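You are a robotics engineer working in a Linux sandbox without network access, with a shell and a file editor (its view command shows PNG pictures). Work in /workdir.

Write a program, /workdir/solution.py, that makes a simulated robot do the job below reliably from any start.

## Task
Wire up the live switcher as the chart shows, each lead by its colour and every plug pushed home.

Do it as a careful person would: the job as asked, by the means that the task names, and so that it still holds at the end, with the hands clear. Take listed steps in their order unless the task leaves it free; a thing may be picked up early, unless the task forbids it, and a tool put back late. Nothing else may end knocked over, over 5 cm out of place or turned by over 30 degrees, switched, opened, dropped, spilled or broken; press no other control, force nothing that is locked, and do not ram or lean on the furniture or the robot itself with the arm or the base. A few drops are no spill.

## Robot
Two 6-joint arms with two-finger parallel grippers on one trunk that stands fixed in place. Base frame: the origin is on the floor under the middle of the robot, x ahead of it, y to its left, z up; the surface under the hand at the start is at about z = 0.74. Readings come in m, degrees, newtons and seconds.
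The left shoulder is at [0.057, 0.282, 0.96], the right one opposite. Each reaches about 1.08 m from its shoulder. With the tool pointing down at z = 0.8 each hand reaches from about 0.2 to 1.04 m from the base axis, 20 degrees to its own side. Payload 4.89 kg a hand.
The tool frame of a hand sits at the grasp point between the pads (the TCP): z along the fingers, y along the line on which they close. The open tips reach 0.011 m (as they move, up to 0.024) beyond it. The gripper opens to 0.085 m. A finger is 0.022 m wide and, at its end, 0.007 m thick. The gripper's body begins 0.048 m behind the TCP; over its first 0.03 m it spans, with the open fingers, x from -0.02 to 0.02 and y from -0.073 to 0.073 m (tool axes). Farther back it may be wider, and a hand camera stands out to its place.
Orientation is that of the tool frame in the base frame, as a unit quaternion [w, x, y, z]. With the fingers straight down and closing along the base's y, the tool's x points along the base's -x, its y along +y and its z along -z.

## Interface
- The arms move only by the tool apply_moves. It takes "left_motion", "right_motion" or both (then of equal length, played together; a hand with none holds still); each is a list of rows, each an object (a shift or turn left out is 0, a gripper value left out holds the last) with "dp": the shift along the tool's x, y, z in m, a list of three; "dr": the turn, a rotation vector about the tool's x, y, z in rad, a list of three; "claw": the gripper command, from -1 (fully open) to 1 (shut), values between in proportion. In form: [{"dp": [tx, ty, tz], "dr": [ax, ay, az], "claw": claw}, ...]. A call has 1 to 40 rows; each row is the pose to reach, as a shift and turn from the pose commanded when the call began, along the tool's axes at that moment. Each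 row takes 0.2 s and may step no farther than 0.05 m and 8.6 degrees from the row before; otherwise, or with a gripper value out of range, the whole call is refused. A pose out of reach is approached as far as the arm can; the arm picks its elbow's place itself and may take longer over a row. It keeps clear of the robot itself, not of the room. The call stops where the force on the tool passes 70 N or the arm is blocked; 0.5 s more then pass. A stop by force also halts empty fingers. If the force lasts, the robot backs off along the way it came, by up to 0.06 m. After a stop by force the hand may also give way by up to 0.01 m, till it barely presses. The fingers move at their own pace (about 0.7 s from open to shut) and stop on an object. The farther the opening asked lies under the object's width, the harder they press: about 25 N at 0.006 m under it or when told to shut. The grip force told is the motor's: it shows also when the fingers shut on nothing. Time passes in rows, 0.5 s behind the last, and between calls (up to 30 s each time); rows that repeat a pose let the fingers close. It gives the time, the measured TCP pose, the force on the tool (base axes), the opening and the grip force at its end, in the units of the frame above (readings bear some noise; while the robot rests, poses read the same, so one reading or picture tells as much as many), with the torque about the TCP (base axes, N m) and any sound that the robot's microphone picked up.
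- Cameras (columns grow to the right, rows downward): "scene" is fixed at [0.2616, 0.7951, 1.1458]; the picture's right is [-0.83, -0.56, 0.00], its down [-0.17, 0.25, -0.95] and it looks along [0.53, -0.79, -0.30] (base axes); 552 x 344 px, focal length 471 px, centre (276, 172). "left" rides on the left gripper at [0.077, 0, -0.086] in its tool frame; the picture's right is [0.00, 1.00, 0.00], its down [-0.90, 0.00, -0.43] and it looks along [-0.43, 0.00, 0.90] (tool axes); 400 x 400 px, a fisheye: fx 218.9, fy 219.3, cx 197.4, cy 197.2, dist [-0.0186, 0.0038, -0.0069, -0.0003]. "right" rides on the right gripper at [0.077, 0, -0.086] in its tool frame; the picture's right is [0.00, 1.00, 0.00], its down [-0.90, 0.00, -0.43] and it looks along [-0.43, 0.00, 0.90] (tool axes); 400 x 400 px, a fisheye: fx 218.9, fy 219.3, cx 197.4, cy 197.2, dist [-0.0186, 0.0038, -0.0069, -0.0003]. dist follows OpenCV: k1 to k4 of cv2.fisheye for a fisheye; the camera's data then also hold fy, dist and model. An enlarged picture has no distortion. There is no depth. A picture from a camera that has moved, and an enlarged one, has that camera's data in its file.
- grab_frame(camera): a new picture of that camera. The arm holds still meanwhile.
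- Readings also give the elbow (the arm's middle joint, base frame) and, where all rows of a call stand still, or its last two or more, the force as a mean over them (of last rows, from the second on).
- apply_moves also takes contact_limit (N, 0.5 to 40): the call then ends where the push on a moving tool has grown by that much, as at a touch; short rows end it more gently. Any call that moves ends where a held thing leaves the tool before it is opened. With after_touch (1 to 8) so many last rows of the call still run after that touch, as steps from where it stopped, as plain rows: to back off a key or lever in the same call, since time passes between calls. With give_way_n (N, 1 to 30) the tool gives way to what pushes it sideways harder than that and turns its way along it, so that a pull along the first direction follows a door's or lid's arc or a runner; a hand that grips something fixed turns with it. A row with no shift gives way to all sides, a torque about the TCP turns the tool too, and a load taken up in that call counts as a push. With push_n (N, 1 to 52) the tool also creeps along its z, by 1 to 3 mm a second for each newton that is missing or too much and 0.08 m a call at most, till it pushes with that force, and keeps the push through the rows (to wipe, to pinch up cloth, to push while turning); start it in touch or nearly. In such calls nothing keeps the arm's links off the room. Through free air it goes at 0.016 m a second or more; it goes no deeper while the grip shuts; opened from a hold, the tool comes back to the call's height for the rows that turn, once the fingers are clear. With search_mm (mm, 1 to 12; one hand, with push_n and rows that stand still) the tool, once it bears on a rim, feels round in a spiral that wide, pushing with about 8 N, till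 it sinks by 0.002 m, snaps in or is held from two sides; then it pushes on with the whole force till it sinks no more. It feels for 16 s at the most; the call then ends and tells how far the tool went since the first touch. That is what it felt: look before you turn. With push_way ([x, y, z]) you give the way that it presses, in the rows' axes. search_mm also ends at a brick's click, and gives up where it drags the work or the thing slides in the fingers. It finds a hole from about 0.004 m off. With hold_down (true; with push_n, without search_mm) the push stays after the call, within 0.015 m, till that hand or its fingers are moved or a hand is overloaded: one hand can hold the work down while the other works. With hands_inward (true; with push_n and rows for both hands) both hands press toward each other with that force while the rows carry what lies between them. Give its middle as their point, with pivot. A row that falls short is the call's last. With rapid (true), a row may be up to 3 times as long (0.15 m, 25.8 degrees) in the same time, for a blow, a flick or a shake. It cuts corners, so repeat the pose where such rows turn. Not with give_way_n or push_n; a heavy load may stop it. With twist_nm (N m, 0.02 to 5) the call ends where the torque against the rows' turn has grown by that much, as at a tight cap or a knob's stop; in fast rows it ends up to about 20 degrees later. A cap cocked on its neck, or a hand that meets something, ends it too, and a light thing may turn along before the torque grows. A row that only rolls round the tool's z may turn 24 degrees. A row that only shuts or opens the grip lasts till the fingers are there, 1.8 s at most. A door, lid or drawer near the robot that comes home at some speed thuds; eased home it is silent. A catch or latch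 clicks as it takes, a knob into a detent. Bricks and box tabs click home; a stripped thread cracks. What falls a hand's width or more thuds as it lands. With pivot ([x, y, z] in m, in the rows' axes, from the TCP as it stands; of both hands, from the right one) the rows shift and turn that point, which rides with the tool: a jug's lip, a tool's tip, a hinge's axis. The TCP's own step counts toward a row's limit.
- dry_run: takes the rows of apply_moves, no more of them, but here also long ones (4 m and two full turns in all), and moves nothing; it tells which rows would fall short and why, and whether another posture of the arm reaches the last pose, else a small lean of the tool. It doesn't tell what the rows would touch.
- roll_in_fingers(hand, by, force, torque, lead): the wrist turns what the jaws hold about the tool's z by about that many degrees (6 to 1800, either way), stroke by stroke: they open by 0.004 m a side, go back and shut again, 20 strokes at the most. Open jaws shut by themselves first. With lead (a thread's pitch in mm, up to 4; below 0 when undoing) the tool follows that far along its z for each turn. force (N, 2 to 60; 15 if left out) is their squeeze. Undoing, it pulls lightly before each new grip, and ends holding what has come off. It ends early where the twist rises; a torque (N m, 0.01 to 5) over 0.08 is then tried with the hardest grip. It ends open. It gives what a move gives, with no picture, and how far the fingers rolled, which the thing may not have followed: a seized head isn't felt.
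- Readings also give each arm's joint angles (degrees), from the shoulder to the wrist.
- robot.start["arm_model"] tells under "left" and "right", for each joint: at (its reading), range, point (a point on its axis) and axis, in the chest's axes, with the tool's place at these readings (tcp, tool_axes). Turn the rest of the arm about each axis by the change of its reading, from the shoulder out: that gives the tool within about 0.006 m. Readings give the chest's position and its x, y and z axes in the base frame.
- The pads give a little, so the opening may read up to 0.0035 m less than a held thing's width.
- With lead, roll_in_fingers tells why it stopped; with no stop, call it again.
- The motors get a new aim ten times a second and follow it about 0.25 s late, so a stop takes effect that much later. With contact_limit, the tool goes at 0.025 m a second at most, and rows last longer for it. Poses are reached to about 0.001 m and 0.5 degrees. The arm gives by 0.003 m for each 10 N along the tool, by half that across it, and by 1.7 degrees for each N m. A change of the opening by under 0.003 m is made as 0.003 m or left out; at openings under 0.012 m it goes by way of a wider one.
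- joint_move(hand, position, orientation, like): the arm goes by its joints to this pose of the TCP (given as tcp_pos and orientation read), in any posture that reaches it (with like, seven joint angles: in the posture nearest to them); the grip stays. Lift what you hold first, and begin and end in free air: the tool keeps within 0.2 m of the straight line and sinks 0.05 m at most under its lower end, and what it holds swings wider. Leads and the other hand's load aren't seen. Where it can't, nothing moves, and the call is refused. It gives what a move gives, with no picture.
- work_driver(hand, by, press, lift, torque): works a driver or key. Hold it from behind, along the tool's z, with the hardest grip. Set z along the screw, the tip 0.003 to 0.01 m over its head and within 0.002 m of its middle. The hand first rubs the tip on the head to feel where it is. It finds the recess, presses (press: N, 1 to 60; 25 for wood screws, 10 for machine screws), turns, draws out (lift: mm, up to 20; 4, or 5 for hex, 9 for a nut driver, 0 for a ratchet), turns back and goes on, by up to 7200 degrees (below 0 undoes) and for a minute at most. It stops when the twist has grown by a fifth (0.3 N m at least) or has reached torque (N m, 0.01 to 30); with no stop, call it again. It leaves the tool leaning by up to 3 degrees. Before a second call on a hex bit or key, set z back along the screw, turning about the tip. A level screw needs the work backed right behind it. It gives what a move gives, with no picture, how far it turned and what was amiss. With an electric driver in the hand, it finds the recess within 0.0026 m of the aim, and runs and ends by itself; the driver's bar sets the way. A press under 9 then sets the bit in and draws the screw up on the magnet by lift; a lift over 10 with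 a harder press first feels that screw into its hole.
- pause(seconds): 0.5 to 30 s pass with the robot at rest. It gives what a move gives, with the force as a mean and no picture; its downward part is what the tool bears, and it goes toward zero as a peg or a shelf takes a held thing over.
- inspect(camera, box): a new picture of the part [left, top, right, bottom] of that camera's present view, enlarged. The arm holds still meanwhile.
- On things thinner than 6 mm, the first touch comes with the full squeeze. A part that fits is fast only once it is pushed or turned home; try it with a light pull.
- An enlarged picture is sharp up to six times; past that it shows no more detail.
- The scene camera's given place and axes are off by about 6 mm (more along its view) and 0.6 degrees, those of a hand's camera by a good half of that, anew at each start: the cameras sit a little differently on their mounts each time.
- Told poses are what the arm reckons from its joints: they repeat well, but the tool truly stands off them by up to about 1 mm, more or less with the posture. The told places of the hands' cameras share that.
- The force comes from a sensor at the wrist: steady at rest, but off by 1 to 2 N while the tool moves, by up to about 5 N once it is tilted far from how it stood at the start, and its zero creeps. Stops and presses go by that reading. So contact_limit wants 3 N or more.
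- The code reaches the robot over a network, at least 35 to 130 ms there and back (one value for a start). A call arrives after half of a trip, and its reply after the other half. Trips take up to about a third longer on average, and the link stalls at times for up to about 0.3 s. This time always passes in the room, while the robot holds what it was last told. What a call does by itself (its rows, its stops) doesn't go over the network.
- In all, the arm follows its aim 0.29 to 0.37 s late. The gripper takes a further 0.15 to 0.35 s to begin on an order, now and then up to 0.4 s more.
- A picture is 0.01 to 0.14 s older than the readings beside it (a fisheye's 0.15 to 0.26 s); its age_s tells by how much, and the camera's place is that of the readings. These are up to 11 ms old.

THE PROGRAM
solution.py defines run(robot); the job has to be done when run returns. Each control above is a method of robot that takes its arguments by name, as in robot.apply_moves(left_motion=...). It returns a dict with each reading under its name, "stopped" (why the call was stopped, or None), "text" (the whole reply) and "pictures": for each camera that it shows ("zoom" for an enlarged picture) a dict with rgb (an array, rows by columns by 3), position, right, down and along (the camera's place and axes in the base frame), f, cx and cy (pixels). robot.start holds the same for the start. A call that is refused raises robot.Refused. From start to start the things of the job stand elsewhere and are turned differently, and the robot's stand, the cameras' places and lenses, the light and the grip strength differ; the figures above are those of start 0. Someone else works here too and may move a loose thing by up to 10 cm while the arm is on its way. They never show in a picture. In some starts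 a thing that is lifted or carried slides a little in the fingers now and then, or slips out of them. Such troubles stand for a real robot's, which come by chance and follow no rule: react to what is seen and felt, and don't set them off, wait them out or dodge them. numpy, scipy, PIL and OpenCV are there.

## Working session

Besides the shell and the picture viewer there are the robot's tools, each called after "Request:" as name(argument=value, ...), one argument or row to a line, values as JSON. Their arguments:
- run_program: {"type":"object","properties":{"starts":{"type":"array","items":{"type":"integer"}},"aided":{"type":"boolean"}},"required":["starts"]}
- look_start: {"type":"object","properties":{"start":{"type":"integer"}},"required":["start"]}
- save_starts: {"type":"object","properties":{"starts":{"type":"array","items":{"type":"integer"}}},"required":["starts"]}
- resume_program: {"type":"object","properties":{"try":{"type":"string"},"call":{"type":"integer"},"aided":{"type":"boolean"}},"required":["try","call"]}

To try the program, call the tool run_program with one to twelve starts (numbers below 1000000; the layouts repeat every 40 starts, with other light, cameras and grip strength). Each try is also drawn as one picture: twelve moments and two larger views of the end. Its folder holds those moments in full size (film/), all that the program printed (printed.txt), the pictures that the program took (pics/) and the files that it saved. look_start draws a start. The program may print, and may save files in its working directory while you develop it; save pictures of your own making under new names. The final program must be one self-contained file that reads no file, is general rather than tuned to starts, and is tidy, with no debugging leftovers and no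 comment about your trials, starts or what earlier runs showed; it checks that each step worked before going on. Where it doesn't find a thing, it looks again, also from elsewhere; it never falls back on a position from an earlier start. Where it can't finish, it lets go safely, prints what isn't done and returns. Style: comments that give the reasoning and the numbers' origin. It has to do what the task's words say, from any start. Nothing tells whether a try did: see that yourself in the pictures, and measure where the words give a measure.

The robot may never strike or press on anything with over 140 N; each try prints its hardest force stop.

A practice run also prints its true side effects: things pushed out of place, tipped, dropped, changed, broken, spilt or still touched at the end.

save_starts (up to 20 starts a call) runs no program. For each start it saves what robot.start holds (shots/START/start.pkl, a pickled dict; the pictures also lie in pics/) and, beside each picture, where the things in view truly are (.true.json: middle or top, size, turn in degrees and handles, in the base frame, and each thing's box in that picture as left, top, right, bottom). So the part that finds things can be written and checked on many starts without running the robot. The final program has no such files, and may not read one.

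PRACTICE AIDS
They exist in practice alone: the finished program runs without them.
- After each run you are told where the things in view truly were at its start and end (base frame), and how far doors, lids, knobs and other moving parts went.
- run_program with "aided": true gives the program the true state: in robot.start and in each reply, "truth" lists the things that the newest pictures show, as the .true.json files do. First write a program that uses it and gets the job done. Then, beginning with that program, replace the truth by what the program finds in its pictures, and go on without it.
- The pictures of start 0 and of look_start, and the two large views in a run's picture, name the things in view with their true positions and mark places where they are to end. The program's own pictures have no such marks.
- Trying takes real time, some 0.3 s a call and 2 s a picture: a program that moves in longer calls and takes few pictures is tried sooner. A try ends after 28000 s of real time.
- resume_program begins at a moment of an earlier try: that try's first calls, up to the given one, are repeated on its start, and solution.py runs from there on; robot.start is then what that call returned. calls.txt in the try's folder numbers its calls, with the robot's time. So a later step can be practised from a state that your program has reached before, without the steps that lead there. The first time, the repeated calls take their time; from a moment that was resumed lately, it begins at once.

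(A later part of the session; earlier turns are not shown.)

```bash
cd /workdir; ls; wc -l src/*.py; cat src/60_job.py
```

```text
build.py
data.py
dbg.py
dev
e1.py
e2.py
e40.py
e41.py
ed.py
g1.py
lib0.py
log.txt
mont.py
off.pkl
patches.pkl
pick_views.py
pics
runs
scan_caught.py
shots
sm.py
sol_dev.py
solution.py
solution_033.py
solution_042.py
src
src_016
src_022
src_027
src_032
src_042
src_old
start0
sv.py
t1.py
t10.py
t11.py
t12.py
t13.py
t14.py
t15.py
t16.py
t17.py
t18.py
t19.py
t2.py
t20.py
t21.py
t22.py
t23.py
t24.py
t25.py
t3.py
t4.py
t5.py
t6.py
t7.py
t8.py
t9.py
v
   10 src/00_head.py
  169 src/10_geom.py
  272 src/20_things.py
   66 src/30_sockets.py
   82 src/40_reading.py
  103 src/50_hand.py
  662 src/60_job.py
 1364 total


# ---------------------------------------------------------------- the job

TIP_REACH = 0.0238      # of the fingertips beyond the TCP, with the jaws 0.03 m open or less
LEAN = 15               # keeps the wrist back from the devices and shows plug and hole together
PLAY = 0.012            # of the open jaws round a plug: the gap to the next plug takes finger and half of this
CARRY_HEIGHT = 0.09     # of the TCP above the desk: the fingertips pass over plugged plugs
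MOST_YAW = 115          # degrees that the wrist turns to either side with the fingers down
MOST_TROUBLES = 24      # three new attempts for each of the eight plugs


@dataclass
class Socket:
    name: str
    kind: Kind
    pose: Pose
    half_width: float   # of the piece of face that belongs to it
    plugged: bool = False   # a plug sticks in it
    latched: bool = False   # and was heard to snap home


def hand_points(opening):
    """The outside of fingers, body and camera in the tool's frame, as told and as pictures show it."""
    back = np.array([0, 0.01, 0.02, 0.03, 0.0375, 0.045, 0.051, 0.07, 0.087, 0.11, 0.15, 0.25])
    wide = np.r_[opening / 2 + np.array([7, 9, 11, 14, 16, 30, 32]) / 1000, 0.058, 0.064, 0.06, 0.045, 0.045]
    deep = np.interp(back, [0.0375, 0.05, 0.09, 0.11], [0.011, 0.02, 0.02, 0.04])
    corners = grid([-1, 0, 1], [-1, -0.7, -0.4, 0.4, 0.7, 1], [0.0]).reshape(-1, 3)
    points = [corners * [x, y, 0] + [0, 0, TIP_REACH - z] for x, y, z in zip(deep, wide, back)]
    return np.vstack([*points, 0.022 * grid([-1, 1], [-1, 1], [-1, 1]).reshape(-1, 3) + [0.077, 0, -0.086]])


def gripping(place, yaw, lean=LEAN, tips_at=DESK):
    """The tool's pose with `place` (x, y) between the fingertips, their lowest edge at `tips_at`."""
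    axes = tool_axes(yaw, lean)
    tcp = np.array([place[0], place[1], 0.0]) - (TIP_REACH - 0.003) * axes[:, 2]
    tcp[2] = tips_at + TIP_REACH * np.cos(np.radians(lean)) + 0.009 * np.sin(np.radians(abs(lean)))
    return Pose(tcp, axes)


def before_socket(socket, grasped):
    """The tool's pose with a held plug's tip 0.03 m before a socket."""
    return socket.pose * Pose([-0.03 - socket.kind.nose, 0, 0]) * grasped.inverse()


class Job:
    def __init__(self, robot):
        self.hands = [Hand(robot, "left"), Hand(robot, "right")]
        self.sockets = {}           # by the name that the chart uses
        self.leads = {}             # colour: the names of its two sockets
        self.loose = []             # (pose, kind) of the plugs on the desk, as last seen
        self.tries = Counter()      # by socket name
        self.slid = Counter()       # by socket name: how far its device has gone under the pushes
        self.failed_holds = []      # places where a cord couldn't be taken

    # ------------------------------------------------------------ getting about

    def hand_for(self, y):
        return self.hands[0 if y > 0 else 1]

    @property
    def middle(self):
        """The middle of the switcher's row of sockets."""
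        return np.mean([s.pose.p for s in self.sockets.values() if s.name not in DEVICES], 0)

    def home(self, hand):
        """High and to its own side, with half of the desk in view and the other hand's way free."""
        return Pose([self.middle[0] - 0.14, self.middle[1] + 0.25 * hand.outward, DESK + 0.22], tool_axes(0, LEAN))

    def route(self, start, target, height):
        """Up, back from the devices by half a hand's width, along them, and in and down again."""
        lane = min((socket.pose.p[0] for socket in self.sockets.values()), default=np.inf) - 0.07
        high = [Pose(np.maximum(pose.p, [-np.inf, -np.inf, DESK + height]), pose.R) for pose in (start, target)]
        back = [Pose(np.minimum(pose.p, [lane, np.inf, np.inf]), pose.R) for pose in high]
        return high[0], *back, high[1], target

    def travel(self, hand, target, opening=FULL_OPENING):
        """Takes an empty hand to a pose, with the other one out of its way."""
        other = self.hands[hand is self.hands[0]]
        if (other.pose.p[1] - target.p[1]) * other.outward < 0.3:
            aside = Pose([0.6, target.p[1] + 0.36 * other.outward, DESK + 0.24], tool_axes(0, LEAN))
            other.go(*self.route(other.pose, aside, 0.11))
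        hand.go(*self.route(hand.pose, target, 0.11), opening=opening)

    def obstacles(self):
        """Boxes that reach down to the desk: (pose, from x, to x, half width, top)."""
        for socket in self.sockets.values():
            # The cases end 0.033 m above their sockets; what stands on them keeps back from their edges.
            yield socket.pose, 0, 1, socket.half_width, 0.033
            if socket.name in DEVICES:
                yield socket.pose, 0.03, 1, socket.half_width - 0.02, 1
            if socket.plugged:      # the plug, and its cord for as far as that stands out stiffly
                yield socket.pose, -socket.kind.length - BOOT, 0, socket.kind.width / 2, socket.kind.height / 2
                yield socket.pose, -socket.kind.length - 0.045, 0, 0, CORD / 2

    def room_for(self, tool, opening, also=()):
        """The hand's least distance from the obstacles, on its way straight down to here."""
        points, room = tool(hand_points(opening)), np.inf
        for pose, front, back, half_width, top in [*self.obstacles(), *also]:
            x, y, z = pose.inverse()(points).T
            room = min(room, np.max([front - x, x - back, np.abs(y) - half_width, z - top], 0).min())
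        return room

    # ------------------------------------------------------------ looking the job over

    def calibrate(self, hand):
        """Finds how the camera sits on its mount, and what the desk's colour is to it."""
        best = 0.0
        for y in (0.25, 0.35, 0.18):        # a cord behind a pad spoils its outline, so other places follow
            hand.go(Pose([0.64, y * hand.outward, DESK + 0.12], tool_axes(0, 0)), opening=FULL_OPENING)
            view = hand.look(hand.pose.p, 0.055)
            offset, share = camera_offset(view, hand.pose, hand.gap)
            if share > best:
                best, hand.camera_shift = share, hand.camera_shift + offset
                patch = grid(np.arange(0.69, 0.78, 0.003), hand.pose.p[1] + np.arange(-0.05, 0.05, 0.003), [DESK])
                hand.desk_colour = np.median(view.look_up(view.rgb, patch).reshape(-1, 3), 0)
            if share > 0.6:
                return
        if best < 0.3:
            raise Trouble(f"the {hand.side} camera doesn't show its fingers clearly")

    def sockets_in_view(self, hand, found):
        """Adds the labelled holes ahead of a hand to `found` as (label, round, pose)."""
        view = hand.look([hand.pose.p[0] + 0.18, hand.pose.p[1], DESK + 0.05], 0.2)
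        for contrast, place, kind in socket_spots(view)[:14]:
            # Print on a device's top seems to stand in a wedge behind its hole.
            known = any(behind > -0.02 and abs(aside) < 0.02 + 0.7 * max(behind - 0.02, 0)
                        for behind, aside, _ in (place - pose.p for _, _, pose in found))
            if known or contrast < 0.2:
                continue
            close = hand.look(place, 0.05)
            guess = Pose(place, turn("z", face_yaw(close, place)))
            fits = {kind: fit_socket(close, kind, guess, 0.003) for kind in ([JACK] if kind.round else [HDMI, USB])}
            kind = max(fits, key=lambda kind: fits[kind][1])
            pose, share = fits[kind]
            # From near, a hole has a contrast of about 1; a plug's tip or a shadow has under 0.3.
            if share > 0.7 and hole_contrast(close, kind, pose.p, pose.yaw).min() > 0.35:
                label = read_label(close, pose)
                if label:
                    found.append((label, kind.round, pose))

    def name_sockets(self, found):
        """Holes that stand in a row are the switcher's; a lone one belongs to a small device."""
        for label, is_round, pose in found:
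            in_row = any(0 < np.linalg.norm(other.p - pose.p) < 1.5 * SOCKET_PITCH for _, _, other in found)
            if in_row and label in PORTS and PORTS[label].round == is_round:
                yield Socket("SWITCHER " + label, PORTS[label], pose, 0.026)
            for name, (kind, word, width) in DEVICES.items():
                if not in_row and word == label and kind.round == is_round:
                    yield Socket(name, kind, pose, width / 2)

    def find_sockets(self):
        """Looks along the row of devices, from other places again until every socket is known."""
        plugged = {name: socket for name, socket in self.sockets.items() if socket.plugged}
        found = [(None, None, socket.pose) for socket in plugged.values()]
        # One look takes in 0.3 m of the row. Later rounds look between the first ones, and from farther back.
        for x, sideways in ((0.68, (0.12, 0.38)), (0.70, (0.0, 0.25, 0.5)), (0.60, (0.06, 0.31, 0.56))):
            for hand in self.hands:
                for y in sideways:
                    self.travel(hand, Pose([x, y * hand.outward, DESK + 0.18], tool_axes(0, 38)))
                    self.sockets_in_view(hand, found)
            named = {socket.name: socket for socket in self.name_sockets(found)} | plugged
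            self.sockets |= named
            if len(named) == len(PORTS) + len(DEVICES):
                return
        if all(name in DEVICES for name in self.sockets):
            raise Trouble("the switcher wasn't found")

    def read_chart(self):
        """The chart stands behind the switcher: a row is a device, a coloured bar and a port.

        The microphone's neck may stand before some boxes; those are read from farther aside.
        """
        board, devices, ports = Pose(self.middle + [0.25, 0.04, 0.1], turn("y", 30)), {}, {}   # it leans back
        # The boxes' middles lie 0.12 m to either side of the bar's, and a little higher.
        columns = ((devices, 0.12, DEVICES), (ports, -0.12, ["SWITCHER " + port for port in PORTS]))
        for aside in (-0.03, -0.18, -0.32, 0.1, 0.34):
            hand, eye = self.hands[aside < 0], self.middle + [-0.12, aside, 0.25]
            self.travel(hand, Pose(eye, tool_axes(np.degrees(np.arctan2(0.04 - aside, 0.45)), 60)))
            view = hand.look(board.p, 0.28)
            for colour, (texts, offset, phrases) in itertools.product(HUES, columns):
                if not texts.get(colour):
                    box = chart_bar(view, board, colour) * Pose([0, offset, 0.01])
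                    texts[colour] = read_box(hand.look(box.p, 0.115), box, colour, phrases)
            if all(devices.values()) and all(ports.values()):
                break
        for colour in filter(ports.get, HUES):
            kind = PORTS[ports[colour].removeprefix("SWITCHER ")]
            # A box that stayed hidden can only name a device that takes this plug and has no other row.
            names = [devices[colour]] if devices[colour] else set(DEVICES) - set(devices.values())
            fitting = [name for name in names if DEVICES[name][0] is kind]
            if len(fitting) == 1:
                self.leads[colour] = (fitting[0], ports[colour])
                print(f"chart: {fitting[0]} - {colour} - {ports[colour]}")

    # ------------------------------------------------------------ choosing what to do next

    def ends(self, colour):
        """A lead's sockets, from right to left; none until both have been found."""
        ends = [self.sockets.get(name) for name in self.leads[colour]]
        return sorted(ends, key=lambda socket: socket.pose.p[1]) if all(ends) else []

    def open_ends(self, colour):
        return [socket for socket in self.ends(colour) if not socket.plugged]

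    @property
    def unfinished(self):
        return [colour for colour in self.leads if self.open_ends(colour)]

    def on_free_desk(self, place):
        """Before or between the devices; colours elsewhere belong to the chart, the keys or the room."""
        local = [(socket.pose.inverse()(place), socket.half_width) for socket in self.sockets.values()]
        return -0.26 < place[0] - self.middle[0] < 0.15 and all(x < 0 or abs(y) > half for (x, y, _), half in local)

    def survey(self):
        """The loose plugs by colour. Where one is missing, the fingers may hide it: look from elsewhere."""
        lying = {colour: [] for colour in self.unfinished}

        def missing(colour):
            return len(lying[colour]) < len(self.open_ends(colour))

        for hand in self.hands:
            self.travel(hand, self.home(hand))
        for ahead, outward in ((0, 0), (0.03, 0.13), (-0.06, -0.1)):
            for hand in self.hands:
                if not any(map(missing, lying)):
                    return lying
                if outward:
                    self.travel(hand, self.home(hand).shifted([ahead, outward * hand.outward, 0]))
                view = hand.look_around()
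                for colour in filter(missing, lying):
                    kind = self.ends(colour)[0].kind
                    # Beyond a hand's own half of the desk its view is too slanting to place a plug well.
                    places = [place for place in plug_spots(view, colour, kind)
                              if abs(place[1] - hand.pose.p[1]) < 0.28 and self.on_free_desk(place)]
                    for place in places[:4]:
                        if missing(colour) and all(np.linalg.norm(place - plug.p) > 0.025 for plug in lying[colour]):
                            plug, share = find_plug(hand.look(place, 0.05), colour, kind, place)
                            if share > 0.55:
                                lying[colour].append(plug)
        return lying

    def span(self, colour):
        return self.ends(colour)[-1].pose.p[1] - self.ends(colour)[0].pose.p[1]

    def pair_up(self, lying):
        """(colour, socket, plug) for each open socket, with no lead crossing itself; None for an unseen plug."""
        for colour, plugs in lying.items():
            ends = self.open_ends(colour)
            plugs = sorted(plugs, key=lambda plug: plug.p[1]) + [None] * (len(ends) - len(plugs))
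            if plugs[0] and not plugs[-1] and plugs[0].p[1] > ends[0].pose.p[1] + self.span(colour) / 2:
                plugs.reverse()
            yield from ((colour, socket, plug) for socket, plug in zip(ends, plugs))
< truncated lines 324-462 >
...0.085 * UP))
            self.pinch(hand, tool, CORD, more=0.004)        # the boot may be between the pads
        except Trouble:
            self.failed_holds.append(spot.p)
            raise
        # An unseen plug is taken to lie under something, a little farther along the cord.
        plug = Pose(plug.p, turn("z", plug.yaw)) if plug else spot * Pose([0.05, 0, 0])
        # The cord keeps its bend, so the plug goes with the hand as if it were held: over the plugged
        # cords to its place, and turned toward the devices as far as the wrist goes.
        spin = np.clip(spot.yaw - plug.yaw, -MOST_YAW, MOST_YAW) - spot.yaw
        grasped, start = plug.inverse() * hand.pose, plug([-back, 0, 0])
        path = [Pose(start + share * (place - start) + lift * UP, turn("z", plug.yaw + share**2 * spin)) * grasped
                for share, lift in ((0, 0.015), (0.15, 0.06), (0.5, 0.06), (0.8, 0.06), (1, 0.06), (1, 0.008))]
        hand.move(*path, pace=0.01, contact_limit=5)        # a cord that gets taut ends it early
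        self.lay_down(hand)

    def let_go(self, hand):
        """Opens only so far that the fingers stay clear of the next plug, and lifts the hand."""
        if hand.shut:       # a bent cord needs more, or it stays wedged between the pads
            hand.grip(0.036 if hand.gap < 2 * CORD else hand.gap + 0.011)
        above = hand.pose.shifted([-0.015, 0, 0.065])
        hand.move(hand.pose.shifted([-0.002, 0, 0.008]))        # off whatever the fingers bear on
        if not hand.move(above, pace=0.02, contact_limit=4):    # something still hangs on a finger
            hand.grip(min(hand.gap + 0.02, FULL_OPENING))
            hand.move(above, pace=0.02, contact_limit=6)

    def lay_down(self, hand):
        """Puts what a hand holds on the desk, away from the devices, and lifts the hand clear."""
        if hand.shut and hand.gap > 0.002 and hand.pose.p[2] > DESK + 0.035:
            faces = [s.pose.p[0] for s in self.sockets.values() if abs(s.pose.p[1] - hand.pose.p[1]) < 0.12]
            back = max(hand.pose.p[0] + 0.11 - min(faces, default=np.inf), 0)
            hand.move(hand.pose.shifted([-back, 0, 0]), pace=0.01, contact_limit=8)
            down = DESK + TIP_REACH + 0.003 - hand.pose.p[2]
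            hand.move(hand.pose.shifted(down * UP), pace=0.005, contact_limit=4)
        if hand.pose.p[2] < DESK + 0.1 or hand.shut:
            self.let_go(hand)

    # ------------------------------------------------------------ plugging in

    def sight(self, hand, colour, socket, grasped):
        """Finds plug and hole in one picture; gives the plug's pose in the tool's frame.

        The hole shows only in the slit between the fingers, so the hand steps aside if it isn't there.
        """
        kind, start = socket.kind, hand.pose
        for aside in (0, 0.006, -0.006):
            if aside:
                hand.carry(start.shifted(aside * socket.pose.R[:, 1]))
            view = hand.look(hand.pose(grasped([0.02, 0, 0])), 0.04)
            held, share = held_plug(view, colour, kind, hand.pose, grasped)
            # A plug that sits squarely shows over three quarters of its outline; a poorer fit makes a poor aim.
            if share < (0.45 if self.last_resort(socket) else 0.68) or hand.gap < kind.width - 0.004:
                raise Trouble(f"the {colour} plug doesn't sit squarely between the fingers")
            pose, share = fit_socket(view, kind, socket.pose, 0.007 + abs(aside))
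            if share > 0.55:
                socket.pose = pose
                return held
        raise Trouble(f"the socket {socket.name} isn't where it was")

    def line_up(self, hand, colour, socket, grasped):
        """Sets the plug straight before its hole.

        Gives the tool's pose with the tip in the hole's mouth, and the plug's pose in the tool's frame.
        """
        kind = socket.kind
        for _ in range(3):
            held = self.sight(hand, colour, socket, grasped)
            way, mouth = socket.pose.R[:, 0], socket.pose * Pose([-kind.nose, 0, 0]) * held.inverse()
            if self.room_for(mouth.shifted(kind.tip * way), kind.width) < -0.004:
                raise Trouble(f"the {colour} plug sits so that the hand would meet a device")
            before = mouth.shifted(-0.022 * way)        # from nearer, the plug hides the hole
            distance, angle = gap_between(hand.pose, before)
            if distance < 0.003 and angle < 2.5:
                break
            hand.carry(before)
        return mouth, held

    def touch(self, hand, mouth, way):
        """Brings the tip against what is before it; gives how much farther than expected that is."""
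        hand.move(mouth.shifted(-0.007 * way), pace=0.005, contact_limit=4)
        hand.move(mouth.shifted(-0.005 * way), contact_limit=4)     # anew from rest, for the last 0.5 mm
        hand.move(mouth.shifted(0.012 * way), pace=0.001, contact_limit=3)
        return (hand.pose.p - mouth.p) @ way - 0.0015               # the arm gives by that much till it stops

    def sticks(self, hand, way):
        """A light pull tells whether a held plug's tip is in; a harder one would drag the device along."""
        hand.press(1, way)
        return not hand.move(hand.pose.shifted(-0.01 * way), pace=0.001, contact_limit=5)

    def push_home(self, hand, socket, held):
        """Pushes until the latch snaps or nothing gives; a light device may first slide back to its rail."""
        way, kind = socket.pose.R[:, 0], socket.kind
        del hand.heard["snap"]
        for force in (20, 26, 32, 32, 32, 32):      # push fits take 30 N at most
            before = hand.pose.p
            hand.press(force, way)
            if "snap" in hand.heard or (force > 30 and (hand.pose.p - before) @ way < 0.001):
                break
        plug, snapped = hand.pose * held, "snap" in hand.heard
        socket.plugged = snapped or self.sticks(hand, way)
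        # The plug tells where the face is now, and the rail has squared a device that slid.
        # Without a snap, a plug is home only if it was so before and has come as deep again.
        face = plug([kind.length / 2 if socket.plugged else kind.nose, 0, 0])
        deeper = (face - socket.pose.p) @ way
        socket.latched = snapped or (socket.latched and socket.plugged and deeper > -0.003)
        if deeper < 0 and not socket.latched:
            return
        slid = abs(deeper) > 0.006 and socket.name in DEVICES       # more than the pads give
        socket.pose = Pose([*face[:2], DESK + SOCKET_HEIGHT], np.eye(3) if slid else socket.pose.R)
        self.slid[socket.name] += deeper
        # Nothing may end 0.05 m out of place; the sum of the slides is good to 0.002 m.
        if socket.latched and socket.name in DEVICES and self.slid[socket.name] > 0.048:
            self.draw_back(hand, socket, way, self.slid[socket.name] - 0.044)

    def draw_back(self, hand, socket, way, by):
        """Draws a device back by its plug; briefly, as the latch holds little more than that takes."""
        hand.press(1, way)
        before, pops = hand.pose, hand.heard["pop"]
        for back in (by + 0.003, by - 0.001):       # arm and pads stretch by 0.003 m, which is given back
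            hand.move(before.shifted(-back * way), pace=0.01)
        socket.pose = socket.pose.shifted(-by * way)
        self.slid[socket.name] -= by
        socket.plugged = socket.latched = hand.heard["pop"] == pops

    def insert(self, hand, colour, socket, grasped):
        """Carries a held plug to its socket and pushes it home, with another aim after each miss."""
        hand.carry(*self.route(hand.pose, before_socket(socket, grasped), CARRY_HEIGHT))
        # The hole takes a tip that is 1.5 mm off, so these aims leave no gap between them.
        for aside, up in ((0, 0), (0, -0.002), (0, 0.002), (0.002, 0), (-0.002, 0)):
            mouth, held = self.line_up(hand, colour, socket, grasped)
            way, across, _ = socket.pose.R.T
            # The face is felt beside the hole, where the tip can't slip in. The hole is where the line
            # of sight to it, which falls by about 1 in 2, meets that face.
            farther = self.touch(hand, mouth.shifted(0.005 * across), way)
            socket.pose = socket.pose.shifted(farther * way)
            self.touch(hand, mouth.shifted(farther * way + aside * across + (up - 0.45 * farther) * UP), way)
            self.push_home(hand, socket, held)
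            if socket.plugged:
                self.let_go(hand)
                return
            hand.carry(hand.pose.shifted(-(socket.kind.tip + 0.01) * way))
        raise Trouble(f"the {colour} plug didn't go into {socket.name}")

    def plug_next(self):
        """Surveys the desk anew, since each cord moves its neighbours, and deals with one plug."""
        pairs = list(self.pair_up(self.survey()))
        self.loose = [(plug, socket.kind) for _, socket, plug in pairs if plug]
        colour, socket, plug = self.choose(pairs)
        self.loose = [(other, kind) for other, kind in self.loose if other is not plug]
        hand = self.hand_for(np.mean([pose.p[1] for pose in (socket.pose, plug) if pose]))
        kind = socket.kind
        self.tries[socket.name] += 1
        # After two failures with a plug as it lies, it gets a new place.
        if not (plug and self.plan_grasp(plug, kind) and self.tries[socket.name] % 3):
            self.pull_clear(hand, colour, socket, plug)
            return
        grasped, deep = self.pick(hand, colour, kind, plug)
        if not self.lift_free(hand, colour, socket, grasped):
            self.pull_clear(hand, colour, socket, plug, back=kind.length + kind.tip + 0.01)
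        elif not deep and not self.last_resort(socket):     # held by its top, it would tip under the push
            self.set_aside(hand, colour, socket, grasped)
        else:
            self.insert(hand, colour, socket, grasped)
            if not socket.latched:      # it has slid in the fingers, so it needs a new grip
                self.check(colour, socket)

    @property
    def popped(self):
        """A plug pops when it is pulled out of its latch."""
        return any("pop" in hand.heard for hand in self.hands)

    def check(self, colour, socket):
        """Looks whether a plug is still in, and seats it again if it is unlatched, proud or askew."""
        hand, kind = self.hand_for(socket.pose.p[1]), socket.kind
        seat = socket.pose * Pose([-kind.length / 2, 0, 0])
        for aside in (0.0, 0.04):
            self.travel(hand, gripping(seat([-0.02, aside, 0]), seat.yaw, tips_at=DESK + 0.11), kind.width + PLAY)
            view = hand.look(seat.p, 0.055)
            plug, share = max((find_plug(view, colour, kind, seat([-out, 0, 0]), seat.yaw + np.array([-10, 0, 10]))
                               for out in ([0] if socket.latched else [0, 0.02])), key=lambda fit: fit[1])
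            if share > 0.55:
                break
        else:
            if not socket.latched or fit_socket(view, kind, socket.pose, 0.012)[1] > 0.6:
                socket.plugged = socket.latched = False
            return
        yaw = face_yaw(view, socket.pose.p)
        # A seated plug is seen within 0.002 m and 2 degrees of where it was left.
        if not socket.latched or seat.inverse()(plug.p)[0] < -0.002 or abs(plug.yaw - yaw) > 5:
            socket.pose = Pose(socket.pose.p, turn("z", yaw))
            self.reseat(hand, colour, socket, plug)

    def reseat(self, hand, colour, socket, plug):
        """Squares a plug about its tip and pushes it home; a jammed one is drawn out and put in anew."""
        kind, way = socket.kind, socket.pose.R[:, 0]
        front = [*plug([kind.length / 2, 0, 0])[:2], DESK + SOCKET_HEIGHT]
        square = Pose(front, socket.pose.R) * Pose([-kind.length / 2, 0, 0])
        tool = gripping(square([-0.003, 0, 0]), square.yaw, tips_at=square.p[2] - kind.height / 2)
        round_it = tool.shifted((plug.p - square.p) * [1, 1, 0])
        hand.carry(round_it.shifted(0.05 * UP), round_it)
        hand.move(tool, pace=0.002, contact_limit=8)
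        hand.grip(0)
        held = hand.pose.inverse() * square
        self.push_home(hand, socket, held)
        if socket.plugged and not socket.latched:
            hand.move(hand.pose.shifted(-0.012 * way), pace=0.001, contact_limit=15)
            socket.plugged = self.sticks(hand, way)
            if socket.plugged:      # the device came along, or the plug is only half out
                self.push_home(hand, socket, held)
        if socket.plugged:
            self.let_go(hand)
        else:
            hand.carry(hand.pose.shifted(-kind.tip * way))
            self.insert(hand, colour, socket, held)

    # ------------------------------------------------------------ the whole

    def wire_up(self):
        """Plugs in what is still open and checks it all; after a trouble it looks the devices over anew."""
        troubled = False
        for _ in range(2 * len(self.leads) + MOST_TROUBLES):
            try:
                if troubled:    # a device may have been moved
                    self.find_sockets()
                    troubled = False
                if self.unfinished and not self.popped:
                    self.plug_next()
                    continue
                for hand in self.hands:
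                    hand.heard.clear()
                for colour in self.leads:
                    for socket in self.ends(colour):
                        if socket.plugged:
                            self.check(colour, socket)
                if not self.unfinished and not self.popped:
                    return
            except Trouble as trouble:
                print("once more, as", trouble)
                troubled = True
                for hand in self.hands:
                    self.lay_down(hand)

    def work(self):
        for hand in self.hands:
            self.calibrate(hand)
        for _ in range(2):      # what wasn't found or read the first time gets a second round
            self.find_sockets()
            self.read_chart()
            self.wire_up()
            if not self.left_undone():
                break
        for hand in self.hands:
            self.travel(hand, self.home(hand))

    def left_undone(self):
        unread = [f"the {colour} lead, whose row wasn't read" for colour in HUES if colour not in self.leads]
        return unread + [f"the {colour} plug at {name}" for colour, names in self.leads.items() for name in names
                         if not (name in self.sockets and self.sockets[name].latched)]


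def run(robot):
    job = Job(robot)
    try:
        job.work()
    except Trouble as trouble:
        print("giving up, as", trouble)
        for hand in job.hands:
            with suppress(Trouble):
                job.lay_down(hand)
    undone = job.left_undone()
    print("not done: " + "; ".join(undone) if undone else "done: every plug is home")
```

```bash
cd /workdir; cat dev/log.py; cat dev/reseat_all.py; diff -r src src_042
```

```text
# ---- development logging only
import pickle, time as _time
_run = run
_L = {'views': [], 'T': {}, 'n': 0, 't': 0}
_LOG = open('log.txt', 'w')
def _say(*a): print(f"[{_L['n']} t={_L['t']:.0f}]", *a, file=_LOG, flush=True)
def _f(p): return '(' + ' '.join(f'{x:.4f}' for x in p) + ')'
def _pose(P):
    if P is None: return 'None'
    e = Rotation.from_matrix(P.R).as_euler('ZYX', degrees=True)
    return f"{_f(P.p)} y{e[0]:.1f} p{e[1]:.1f} r{e[2]:.1f}"
def _truth(name, near):
    c = [t for t in _L.get('last', []) if t['name'] == name]
    if not c: return ''
    t = min(c, key=lambda t: np.linalg.norm(np.array(t['centre']) - near))
    return f"TRUE {t['centre']} y{t['yaw']+90:.0f} tilt{t['tilt']}"
def _keep(tag, view, **k):
    d = dict(view.__dict__); d['rgb'] = d['rgb'].astype(np.uint8); _L['views'].append((tag, _L['n'], d, k))
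def run(robot):
    class R:
        start = robot.start; Refused = robot.Refused
        def __getattr__(s, name):
            def call(**k):
                r = getattr(robot, name)(**k); _L['n'] += 1; _L['t'] = r.get('t', _L['t'])
                if 'truth' in r and r.get('pictures'): _L['last'] = r['truth']
                extra = [l for l in r.get('text', '').splitlines() if 'heard' in l or 'felt' in l or 'short' in l or 'left the' in l]
                h = 'left' if 'left_motion' in k else 'right'
                if k.get('contact_limit') == 3: _L['touch'].append((r[h + '_tcp_pos'], bool(r.get('stopped'))))
                if 'push_n' in k or extra or (r.get('stopped') and (k.get('contact_limit', 9) > 4 or _L.get('lg'))):
                    _say('  call', {a: b for a, b in k.items() if 'motion' not in a and a != 'push_way'}, r.get(h + '_tcp_pos'), r.get(h + '_wrist_force'), str(r.get('stopped'))[:110], [e[:160] for e in extra])
                return r
            return call
    g = globals()
    def wrap(name, after, owner=None):
        f = getattr(owner, name) if owner else g[name]
        def w(*a, **k):
            r = f(*a, **k); after(r, *a, **k); return r
        setattr(owner, name, w) if owner else g.__setitem__(name, w)
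    def before(name, fn, owner):
        f = getattr(owner, name)
        def w(*a, **k): fn(*a, **k); return f(*a, **k)
        setattr(owner, name, w)
    names = {HDMI: 'HDMI', USB: 'USB', JACK: 'JACK'}
    def a_lying(r, view, colour, kind, near, yaws=None):
        _keep('check' if yaws is not None else 'lying', view, kind=names[kind], pose=(r[0].p, r[0].R), share=r[1], colour=colour, near=near)
        if yaws is not None: _say(f'  check {colour} {r[1]:.2f}', ((r[0].p - near) * 1000).round(1), f'plug {r[0].yaw:.1f} face {face_yaw(view, near + [kind.length / 2, 0, 0]):.1f}')
    wrap('find_plug', a_lying)
    def a_held(r, view, colour, kind, tool, expected):
        P = tool * r[0]; _keep('held', view, kind=names[kind], pose=(P.p, P.R), share=r[1], colour=colour, tool=(tool.p, tool.R), expected=(expected.p, expected.R))
        c = P([(kind.tip - BOOT) / 2, 0, 0]); d = expected.inverse() * r[0]
        _say(f'  held {r[1]:.2f} mid', _pose(Pose(c, P.R)), 'chg', (d.p * 1000).round(1), f'{gap_between(expected, r[0])[1]:.0f}deg', _truth(colour + ' plug', c))
    wrap('held_plug', a_held)
    def a_sock(r, view, kind, guess, within):
        if within > .003: _say(f'  socket {r[1]:.2f}', _f(r[0].p), f'y{r[0].yaw:.1f} chg', ((r[0].p - guess.p) * 1000).round(1))
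        _keep('sock' if within > .003 else 'sock0', view, kind=names[kind], pose=(r[0].p, r[0].R), share=r[1])
    wrap('fit_socket', a_sock)
    wrap('cord_spots', lambda r, view, colour, clear: _keep('cord', view, pts=np.array([p.p for p in r]).reshape(-1, 3), colour=colour))
    wrap('calibrate', lambda r, s, h: _say('calib', h.side, (h.camera_shift * 1000).round(1), h.desk_colour.round()), Job)
    wrap('find_sockets', lambda r, s: _say('sockets', '; '.join(f"{n.replace('SWITCHER','sw')} {k.pose.p[0]:.3f} {k.pose.p[1]:.3f} {k.pose.yaw:.0f}" for n, k in s.sockets.items())), Job)
    wrap('survey', lambda r, s: _say('survey', '; '.join(c[0] + ' ' + ', '.join(f"{p.p[0]:.3f} {p.p[1]:.3f} {p.yaw:.0f}" for p in ps) for c, ps in r.items())), Job)
    wrap('choose', lambda r, s, l: _say('CHOOSE', r[0], r[1].name, _pose(r[2])), Job)
    wrap('look_around', lambda r, h: _keep('survey', r, side=h.side), Hand)
    wrap('pinch', lambda r, s, h, tool, *w, **kw: _say(f'  pinched {h.side} {(h.pose.p[2]-tool.p[2])*1000:.1f} above, gap {h.gap}', _pose(h.pose)), Job)
    def a_cov(r, view, colour, kind, plug):
        _keep('lift', view, kind=names[kind], pose=(plug.p, plug.R), share=r * 100, colour=colour)
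        if r > 0.0005: _say(f'  COVERED {r*1000:.1f}')
    wrap('covered_length', a_cov)
    before('reseat', lambda s, h, c, k, p: _say('RESEAT', k.name, _pose(p), _truth(c + ' plug', p.p)), Job)
    wrap('draw_back', lambda r, s, h, k, w, by: _say('DRAWN BACK', k.name, f'{by:.4f}', _f(k.pose.p), h.stopped), Job)
    before('set_aside', lambda *a: _say('SET ASIDE'), Job)
    before('let_go', lambda *a: _L.update(lg=1), Job); wrap('let_go', lambda *a: _L.update(lg=0), Job)
    before('pull_clear', lambda *a, **k: _say('PULL CLEAR', k), Job)
    before('touch', lambda s, h, mouth, way: _L.update(touch=[], mouth=mouth, way=way), Job)
    def rel(p): return ((np.array(p) - _L['mouth'].p) @ turn('z', Pose([0,0,0], np.c_[_L['way'], UP, UP]).yaw) * 1000).round(1)
    wrap('touch', lambda r, s, h, mouth, way: _say('  touch', *[f"{rel(p)}{'' if st else ' free'}" for p, st in _L['touch']]), Job)
    wrap('push_home', lambda r, s, h, k, held: _say('  PLUGGED' if k.latched else '  STUCK' if k.plugged else '  MISSED', k.name, _f(k.pose.p), rel(h.pose.p), f"{gap_between(h.pose, _L['mouth'])[1]:.1f}deg"), Job)
    def a_box(r, view, middle, colour, phrases):
        _keep('box', view, middle=(middle.p, middle.R), colour=colour, text=r)
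        if not r: _say('  box unread', colour, _f(middle.p))
    wrap('read_box', a_box)
    wrap('read_chart', lambda r, s: _say('chart', '; '.join(f'{c} {a} {b}' for c, (a, b) in s.leads.items())), Job)
    _init = Trouble.__init__
    def init(s, *a): _say('TROUBLE', str(a[0])[:200]); _init(s, *a)
    Trouble.__init__ = init
    _p = print
    g['print'] = lambda *a, **k: None if (not k and (str(a[0]).startswith('chart') or 'snapped' in str(a[0]))) else _p(*[str(x)[:70] if not k else x for x in a], **k)
    try: _run(R())
    finally:
        pickle.dump(_L['views'], open('views.pkl', 'wb')); _say('cpu', round(_time.process_time()))


# ---- development only: the first check of a light device always reseats its plug
_RE = {"RECORDER USB", "MICROPHONE OUT"}
_check0 = Job.check
def _check(self, colour, socket):
    if socket.name in _RE and socket.latched:
        _RE.discard(socket.name)
        socket.pose = socket.pose.shifted([0.003, 0, 0]); self.slid[socket.name] += 0.003  # keeps the sum true
    _check0(self, colour, socket)
Job.check = _check
diff -r src/50_hand.py src_042/50_hand.py
16c16
<         self.shut, self.heard = False, Counter()
---
>         self.shut, self.heard = False, set()
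diff -r src/60_job.py src_042/60_job.py
484c484
<         del hand.heard["snap"]
---
>         hand.heard -= {"snap"}
499a500
>         self.slid[socket.name] += slid * deeper
501,504c502,503
<         self.slid[socket.name] += deeper
<         # Nothing may end 0.05 m out of place; the sum of the slides is good to 0.002 m.
<         if socket.latched and socket.name in DEVICES and self.slid[socket.name] > 0.048:
<             self.draw_back(hand, socket, way, self.slid[socket.name] - 0.044)
---
>         if socket.latched and self.slid[socket.name] > 0.04:        # nothing may end 0.05 m out of place
>             self.draw_back(hand, socket, way)
506,507c505,506
<     def draw_back(self, hand, socket, way, by):
<         """Draws a device back by its plug; briefly, as the latch holds little more than that takes."""
---
>     def draw_back(self, hand, socket, way):
>         """Draws a device back to where it stood by its plug, whose latch holds more than that takes."""
509,514c508,510
<         before, pops = hand.pose, hand.heard["pop"]
<         for back in (by + 0.003, by - 0.001):       # arm and pads stretch by 0.003 m, which is given back
<             hand.move(before.shifted(-back * way), pace=0.01)
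<         socket.pose = socket.pose.shifted(-by * way)
<         self.slid[socket.name] -= by
<         socket.plugged = socket.latched = hand.heard["pop"] == pops
---
>         before = hand.pose
>         hand.move(before.shifted(-self.slid.pop(socket.name) * way), pace=0.002, contact_limit=15)
>         socket.pose = socket.pose.shifted(hand.pose.p - before.p)
```

```bash
cd /workdir; sed -n 1,75p src/20_things.py; cat src/50_hand.py; ls shots | head -50; ls shots/39 shots/39/pics
```

```text
# ---------------------------------------------------------------- the kit

@dataclass(frozen=True)
class Kind:
    """Sizes (m) of one kind of plug and of its hole, as measured in enlarged pictures."""
    width: float
    height: float
    length: float       # of the coloured body; a plug's frame sits in its middle, x to the tip
    tip: float          # the metal part, which goes in whole
    hole: tuple
    round: bool = False

    @property
    def nose(self):
        return self.length / 2 + self.tip


HDMI = Kind(0.020, 0.012, 0.032, 0.009, (0.0152, 0.0057))
USB = Kind(0.017, 0.010, 0.032, 0.009, (0.0132, 0.0057))
JACK = Kind(0.014, 0.014, 0.033, 0.029, (0.00755, 0.00755), round=True)
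BOOT = 0.010                    # the cone between a plug's body and its cord
CORD = 0.005                    # thick
DESK = 0.74                     # as told
SOCKET_HEIGHT = 0.040           # above the desk
SOCKET_PITCH = 0.042            # on the switcher

# The words that the kit can carry. Which socket goes to which, and by what colour, is read anew.
PORTS = {"MIC": JACK, "PHONES": JACK, "CAM 1": HDMI, "CAM 2": HDMI, "OUT": HDMI, "USB": USB}
LABELS = [*PORTS, "IN"]
# A small device has one socket, in the middle of its face: (kind, label, width of the face).
DEVICES = {"CAMERA OUT": (HDMI, "OUT", 0.13), "MICROPHONE OUT": (JACK, "OUT", 0.085),
           "MONITOR IN": (HDMI, "IN", 0.13), "RECORDER USB": (USB, "USB", 0.10)}

# A lead's hue is its direction in the plane of (log red/green, log blue/green) once the desk's
# own colour is divided out: (direction, half width in degrees, least strength that counts).
HUES = {"yellow": (-76, 17, 0.30), "orange": (-44, 17, 0.38),
        "green": (-133, 32, 0.20), "blue": (125, 40, 0.17)}


def tint(rgb, desk_colour, colour):
    """How strongly each pixel has a lead's colour; 1 is the least that counts."""
    direction, half_width, least = HUES[colour]
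    level = np.log(blur(rgb, 0.7) / desk_colour + 0.15)       # the offset quiets dark, noisy pixels
    red, blue = level[..., 0] - level[..., 1], level[..., 2] - level[..., 1]
    off = np.abs((np.degrees(np.arctan2(blue, red)) - direction + 180) % 360 - 180)
    return np.hypot(red, blue) / least * np.clip((half_width + 5 - off) / 10, 0, 1)


def lead_tint(view, *colours):
    """1 where a pixel surely shows a lead of one of these colours, 0 where it doesn't."""
    strongest = np.max([tint(view.rgb, view.desk_colour, colour) for colour in colours], 0)
    return np.clip(2 * strongest - 1.5, 0, 1)


def ring(x, half_y, half_z, count=24):
    angle = np.linspace(0, 2 * np.pi, count, endpoint=False)
    return np.stack([np.full(count, x), half_y * np.cos(angle), half_z * np.sin(angle)], 1)


def body_points(kind):
    """Points whose hull is a plug's body. Its edges are rounded by about 1.6 mm."""
    rounding = 0.0016
    ball = rounding * np.vstack([ring(np.sin(a), np.cos(a), np.cos(a), 12) for a in np.radians(range(-90, 91, 30))])
    half = np.array([kind.length, kind.width, kind.height]) / 2 - rounding
    if kind.round:
        core = np.vstack([ring(side * half[0], half[1], half[2]) for side in (-1, 1)])
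    else:
        core = grid([-1, 1], [-1, 1], [-1, 1]).reshape(-1, 3) * half
    return (core[:, None] + ball).reshape(-1, 3)


def boot_points(kind, margin=0.0):
    back = -kind.length / 2


# ---------------------------------------------------------------- a hand with its camera

FULL_OPENING = 0.085


class Trouble(Exception):
    """A step did not work; the message says what was seen or felt."""


class Hand:
    def __init__(self, robot, side):
        self.robot, self.side = robot, side
        self.outward = 1 if side == "left" else -1
        self.shut, self.heard = False, Counter()
        self.take(robot.start)
        # The start's picture and pose tell where any point falls in this camera at any later pose.
        self.lens, self.lens_pose = View(robot.start["pictures"][side]), self.pose
        self.camera_shift, self.desk_colour = np.zeros(3), None

    def take(self, reply):
        w, x, y, z = reply[self.side + "_orientation"]
        self.pose = Pose(reply[self.side + "_tcp_pos"], Rotation.from_quat([x, y, z, w]).as_matrix())
        self.gap, self.stopped = reply[self.side + "_finger_gap"], reply.get("stopped")
        for sounds in re.findall(r"heard:(.*)", reply.get("text", "")):
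            self.heard.update(re.findall(r"\w+", sounds))

    def call(self, control, **arguments):
        try:
            return getattr(self.robot, control)(**arguments)
        except self.robot.Refused as refusal:
            raise Trouble(f"{control} was refused: {refusal}") from refusal

    def play(self, rows, **options):
        self.take(self.call("apply_moves", **{self.side + "_motion": rows}, **options))
        return not self.stopped

    def claw(self, opening):
        self.shut = opening == 0
        return {"claw": 1 - 2 * opening / FULL_OPENING}

    def grip(self, opening):
        self.play([self.claw(opening)] * 3)

    def press(self, force, way):
        self.play([{}] * 10, push_n=force, push_way=(self.pose.R.T @ way).tolist())

    def move(self, *targets, opening=None, pace=0.035, **options):
        """Straight lines through the poses, `pace` metres a row; False if it was stopped."""
        path = [self.pose]
        for target in targets:
            start = path[-1]
            distance, angle = gap_between(start, target)
            spin = Rotation.from_matrix(start.R.T @ target.R).as_rotvec()
            count = int(max(distance / pace, angle / 7)) + 1        # a row may turn 8.6 degrees
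            path += [Pose(start.p + share * (target.p - start.p),
                          start.R @ Rotation.from_rotvec(share * spin).as_matrix())
                     for share in np.arange(1, count + 1) / count]
        grip = {} if opening is None else self.claw(opening)
        for first in range(1, len(path), 37):                       # a call takes 40 rows
            steps = [self.pose.inverse() * pose for pose in path[first:first + 37]]
            rows = [{"dp": step.p.tolist(), "dr": Rotation.from_matrix(step.R).as_rotvec().tolist(), **grip}
                    for step in steps]
            if not self.play(rows + rows[-1:] * 3, **options):      # the repeats let the arm settle
                return False
        return True

    def go(self, *targets, **options):
        """A move through what should be free air."""
        if not self.move(*targets, **options):
            raise Trouble(f"the {self.side} hand was {self.stopped.split(';')[0]}")
        if gap_between(self.pose, targets[-1])[0] > 0.002:
            self.take(self.call("pause", seconds=0.6))
            self.move(targets[-1], **options)
        distance, angle = gap_between(self.pose, targets[-1])
        if distance > 0.008 or angle > 4:
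            raise Trouble(f"the {self.side} hand fell short by {distance:.3f} m and {angle:.0f} degrees")

    def carry(self, *targets):
        """Slowly, and stopping before a caught cord drags a device along; the lightest goes at 6 N."""
        self.go(*targets, pace=0.01, contact_limit=6)

    def picture(self, control, name, **options):
        """A picture taken at rest: a fisheye's is 0.2 s older than the place told with it."""
        for _ in range(3):
            before = self.pose
            picture = self.call(control, camera=self.side, **options)["pictures"][name]
            self.pose = View(picture).pose * self.lens.pose.inverse() * self.lens_pose
            if gap_between(before, self.pose)[0] < 0.0004:
                break
        return View(picture, self.pose.R @ self.camera_shift, self.desk_colour)

    def look_around(self):
        return self.picture("grab_frame", self.side)

    def look(self, point, radius):
        """An enlarged picture of what lies within `radius` of a point."""
        point = (self.lens_pose * self.pose.inverse())(point - self.pose.R @ self.camera_shift)
        half = np.clip(self.lens.focal[0] * radius / np.linalg.norm(point - self.lens.place), 22, 130)
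        middle = np.clip(self.lens.project(point), half, np.array(self.lens.rgb.shape[1::-1]) - half)
        box = np.round(np.r_[middle - half, middle + half]).astype(int)
        return self.picture("inspect", "zoom", box=box.tolist())
0
1
10
11
12
13
14
15
16
17
18
19
2
20
21
22
23
24
25
26
27
28
29
3
4
5
6
7
8
9ls: cannot access 'shots/39': No such file or directory
ls: cannot access 'shots/39/pics': No such file or directory
```

Request:
look_start(
  start=39,
)

```text
t: 0.0
left_tcp_pos: [0.6573, 0.3167, 1.0833]
left_orientation: [0.0, 0.0, 1.0, 0.0]
left_wrist_force: [0.0, 0.0, 0.0]
left_torque: [0.0, 0.0, 0.0]
left_finger_gap: 0.085
left_grip_force: 0.1
left_joint angles: [-3.0, 13.8, 0.0, 83.1, 96.9, 90.0, -3.0]
left_elbow: [0.1621, 0.4179, 1.3731]
right_tcp_pos: [0.6422, -0.227, 1.0616]
right_orientation: [0.0, 0.001, 1.0, 0.0]
right_wrist_force: [0.0, 0.0, 0.0]
right_torque: [0.0, 0.0, 0.0]
right_finger_gap: 0.085
right_grip_force: 0.0
right_joint angles: [5.8, 15.3, 0.0, 84.4, 99.8, 90.0, 5.8]
right_elbow: [0.171, -0.4022, 1.37]
chest position: [0.0001, -0.0001, 0.96]
chest axes: [[1.0, -0.0004, 0.0], [0.0004, 1.0, 0.0], [0.0, 0.0, 1.0]]
pictures: runs/048_start39/pics/000_scene.png, runs/048_start39/pics/000_right.png, runs/048_start39/pics/000_left.png
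```

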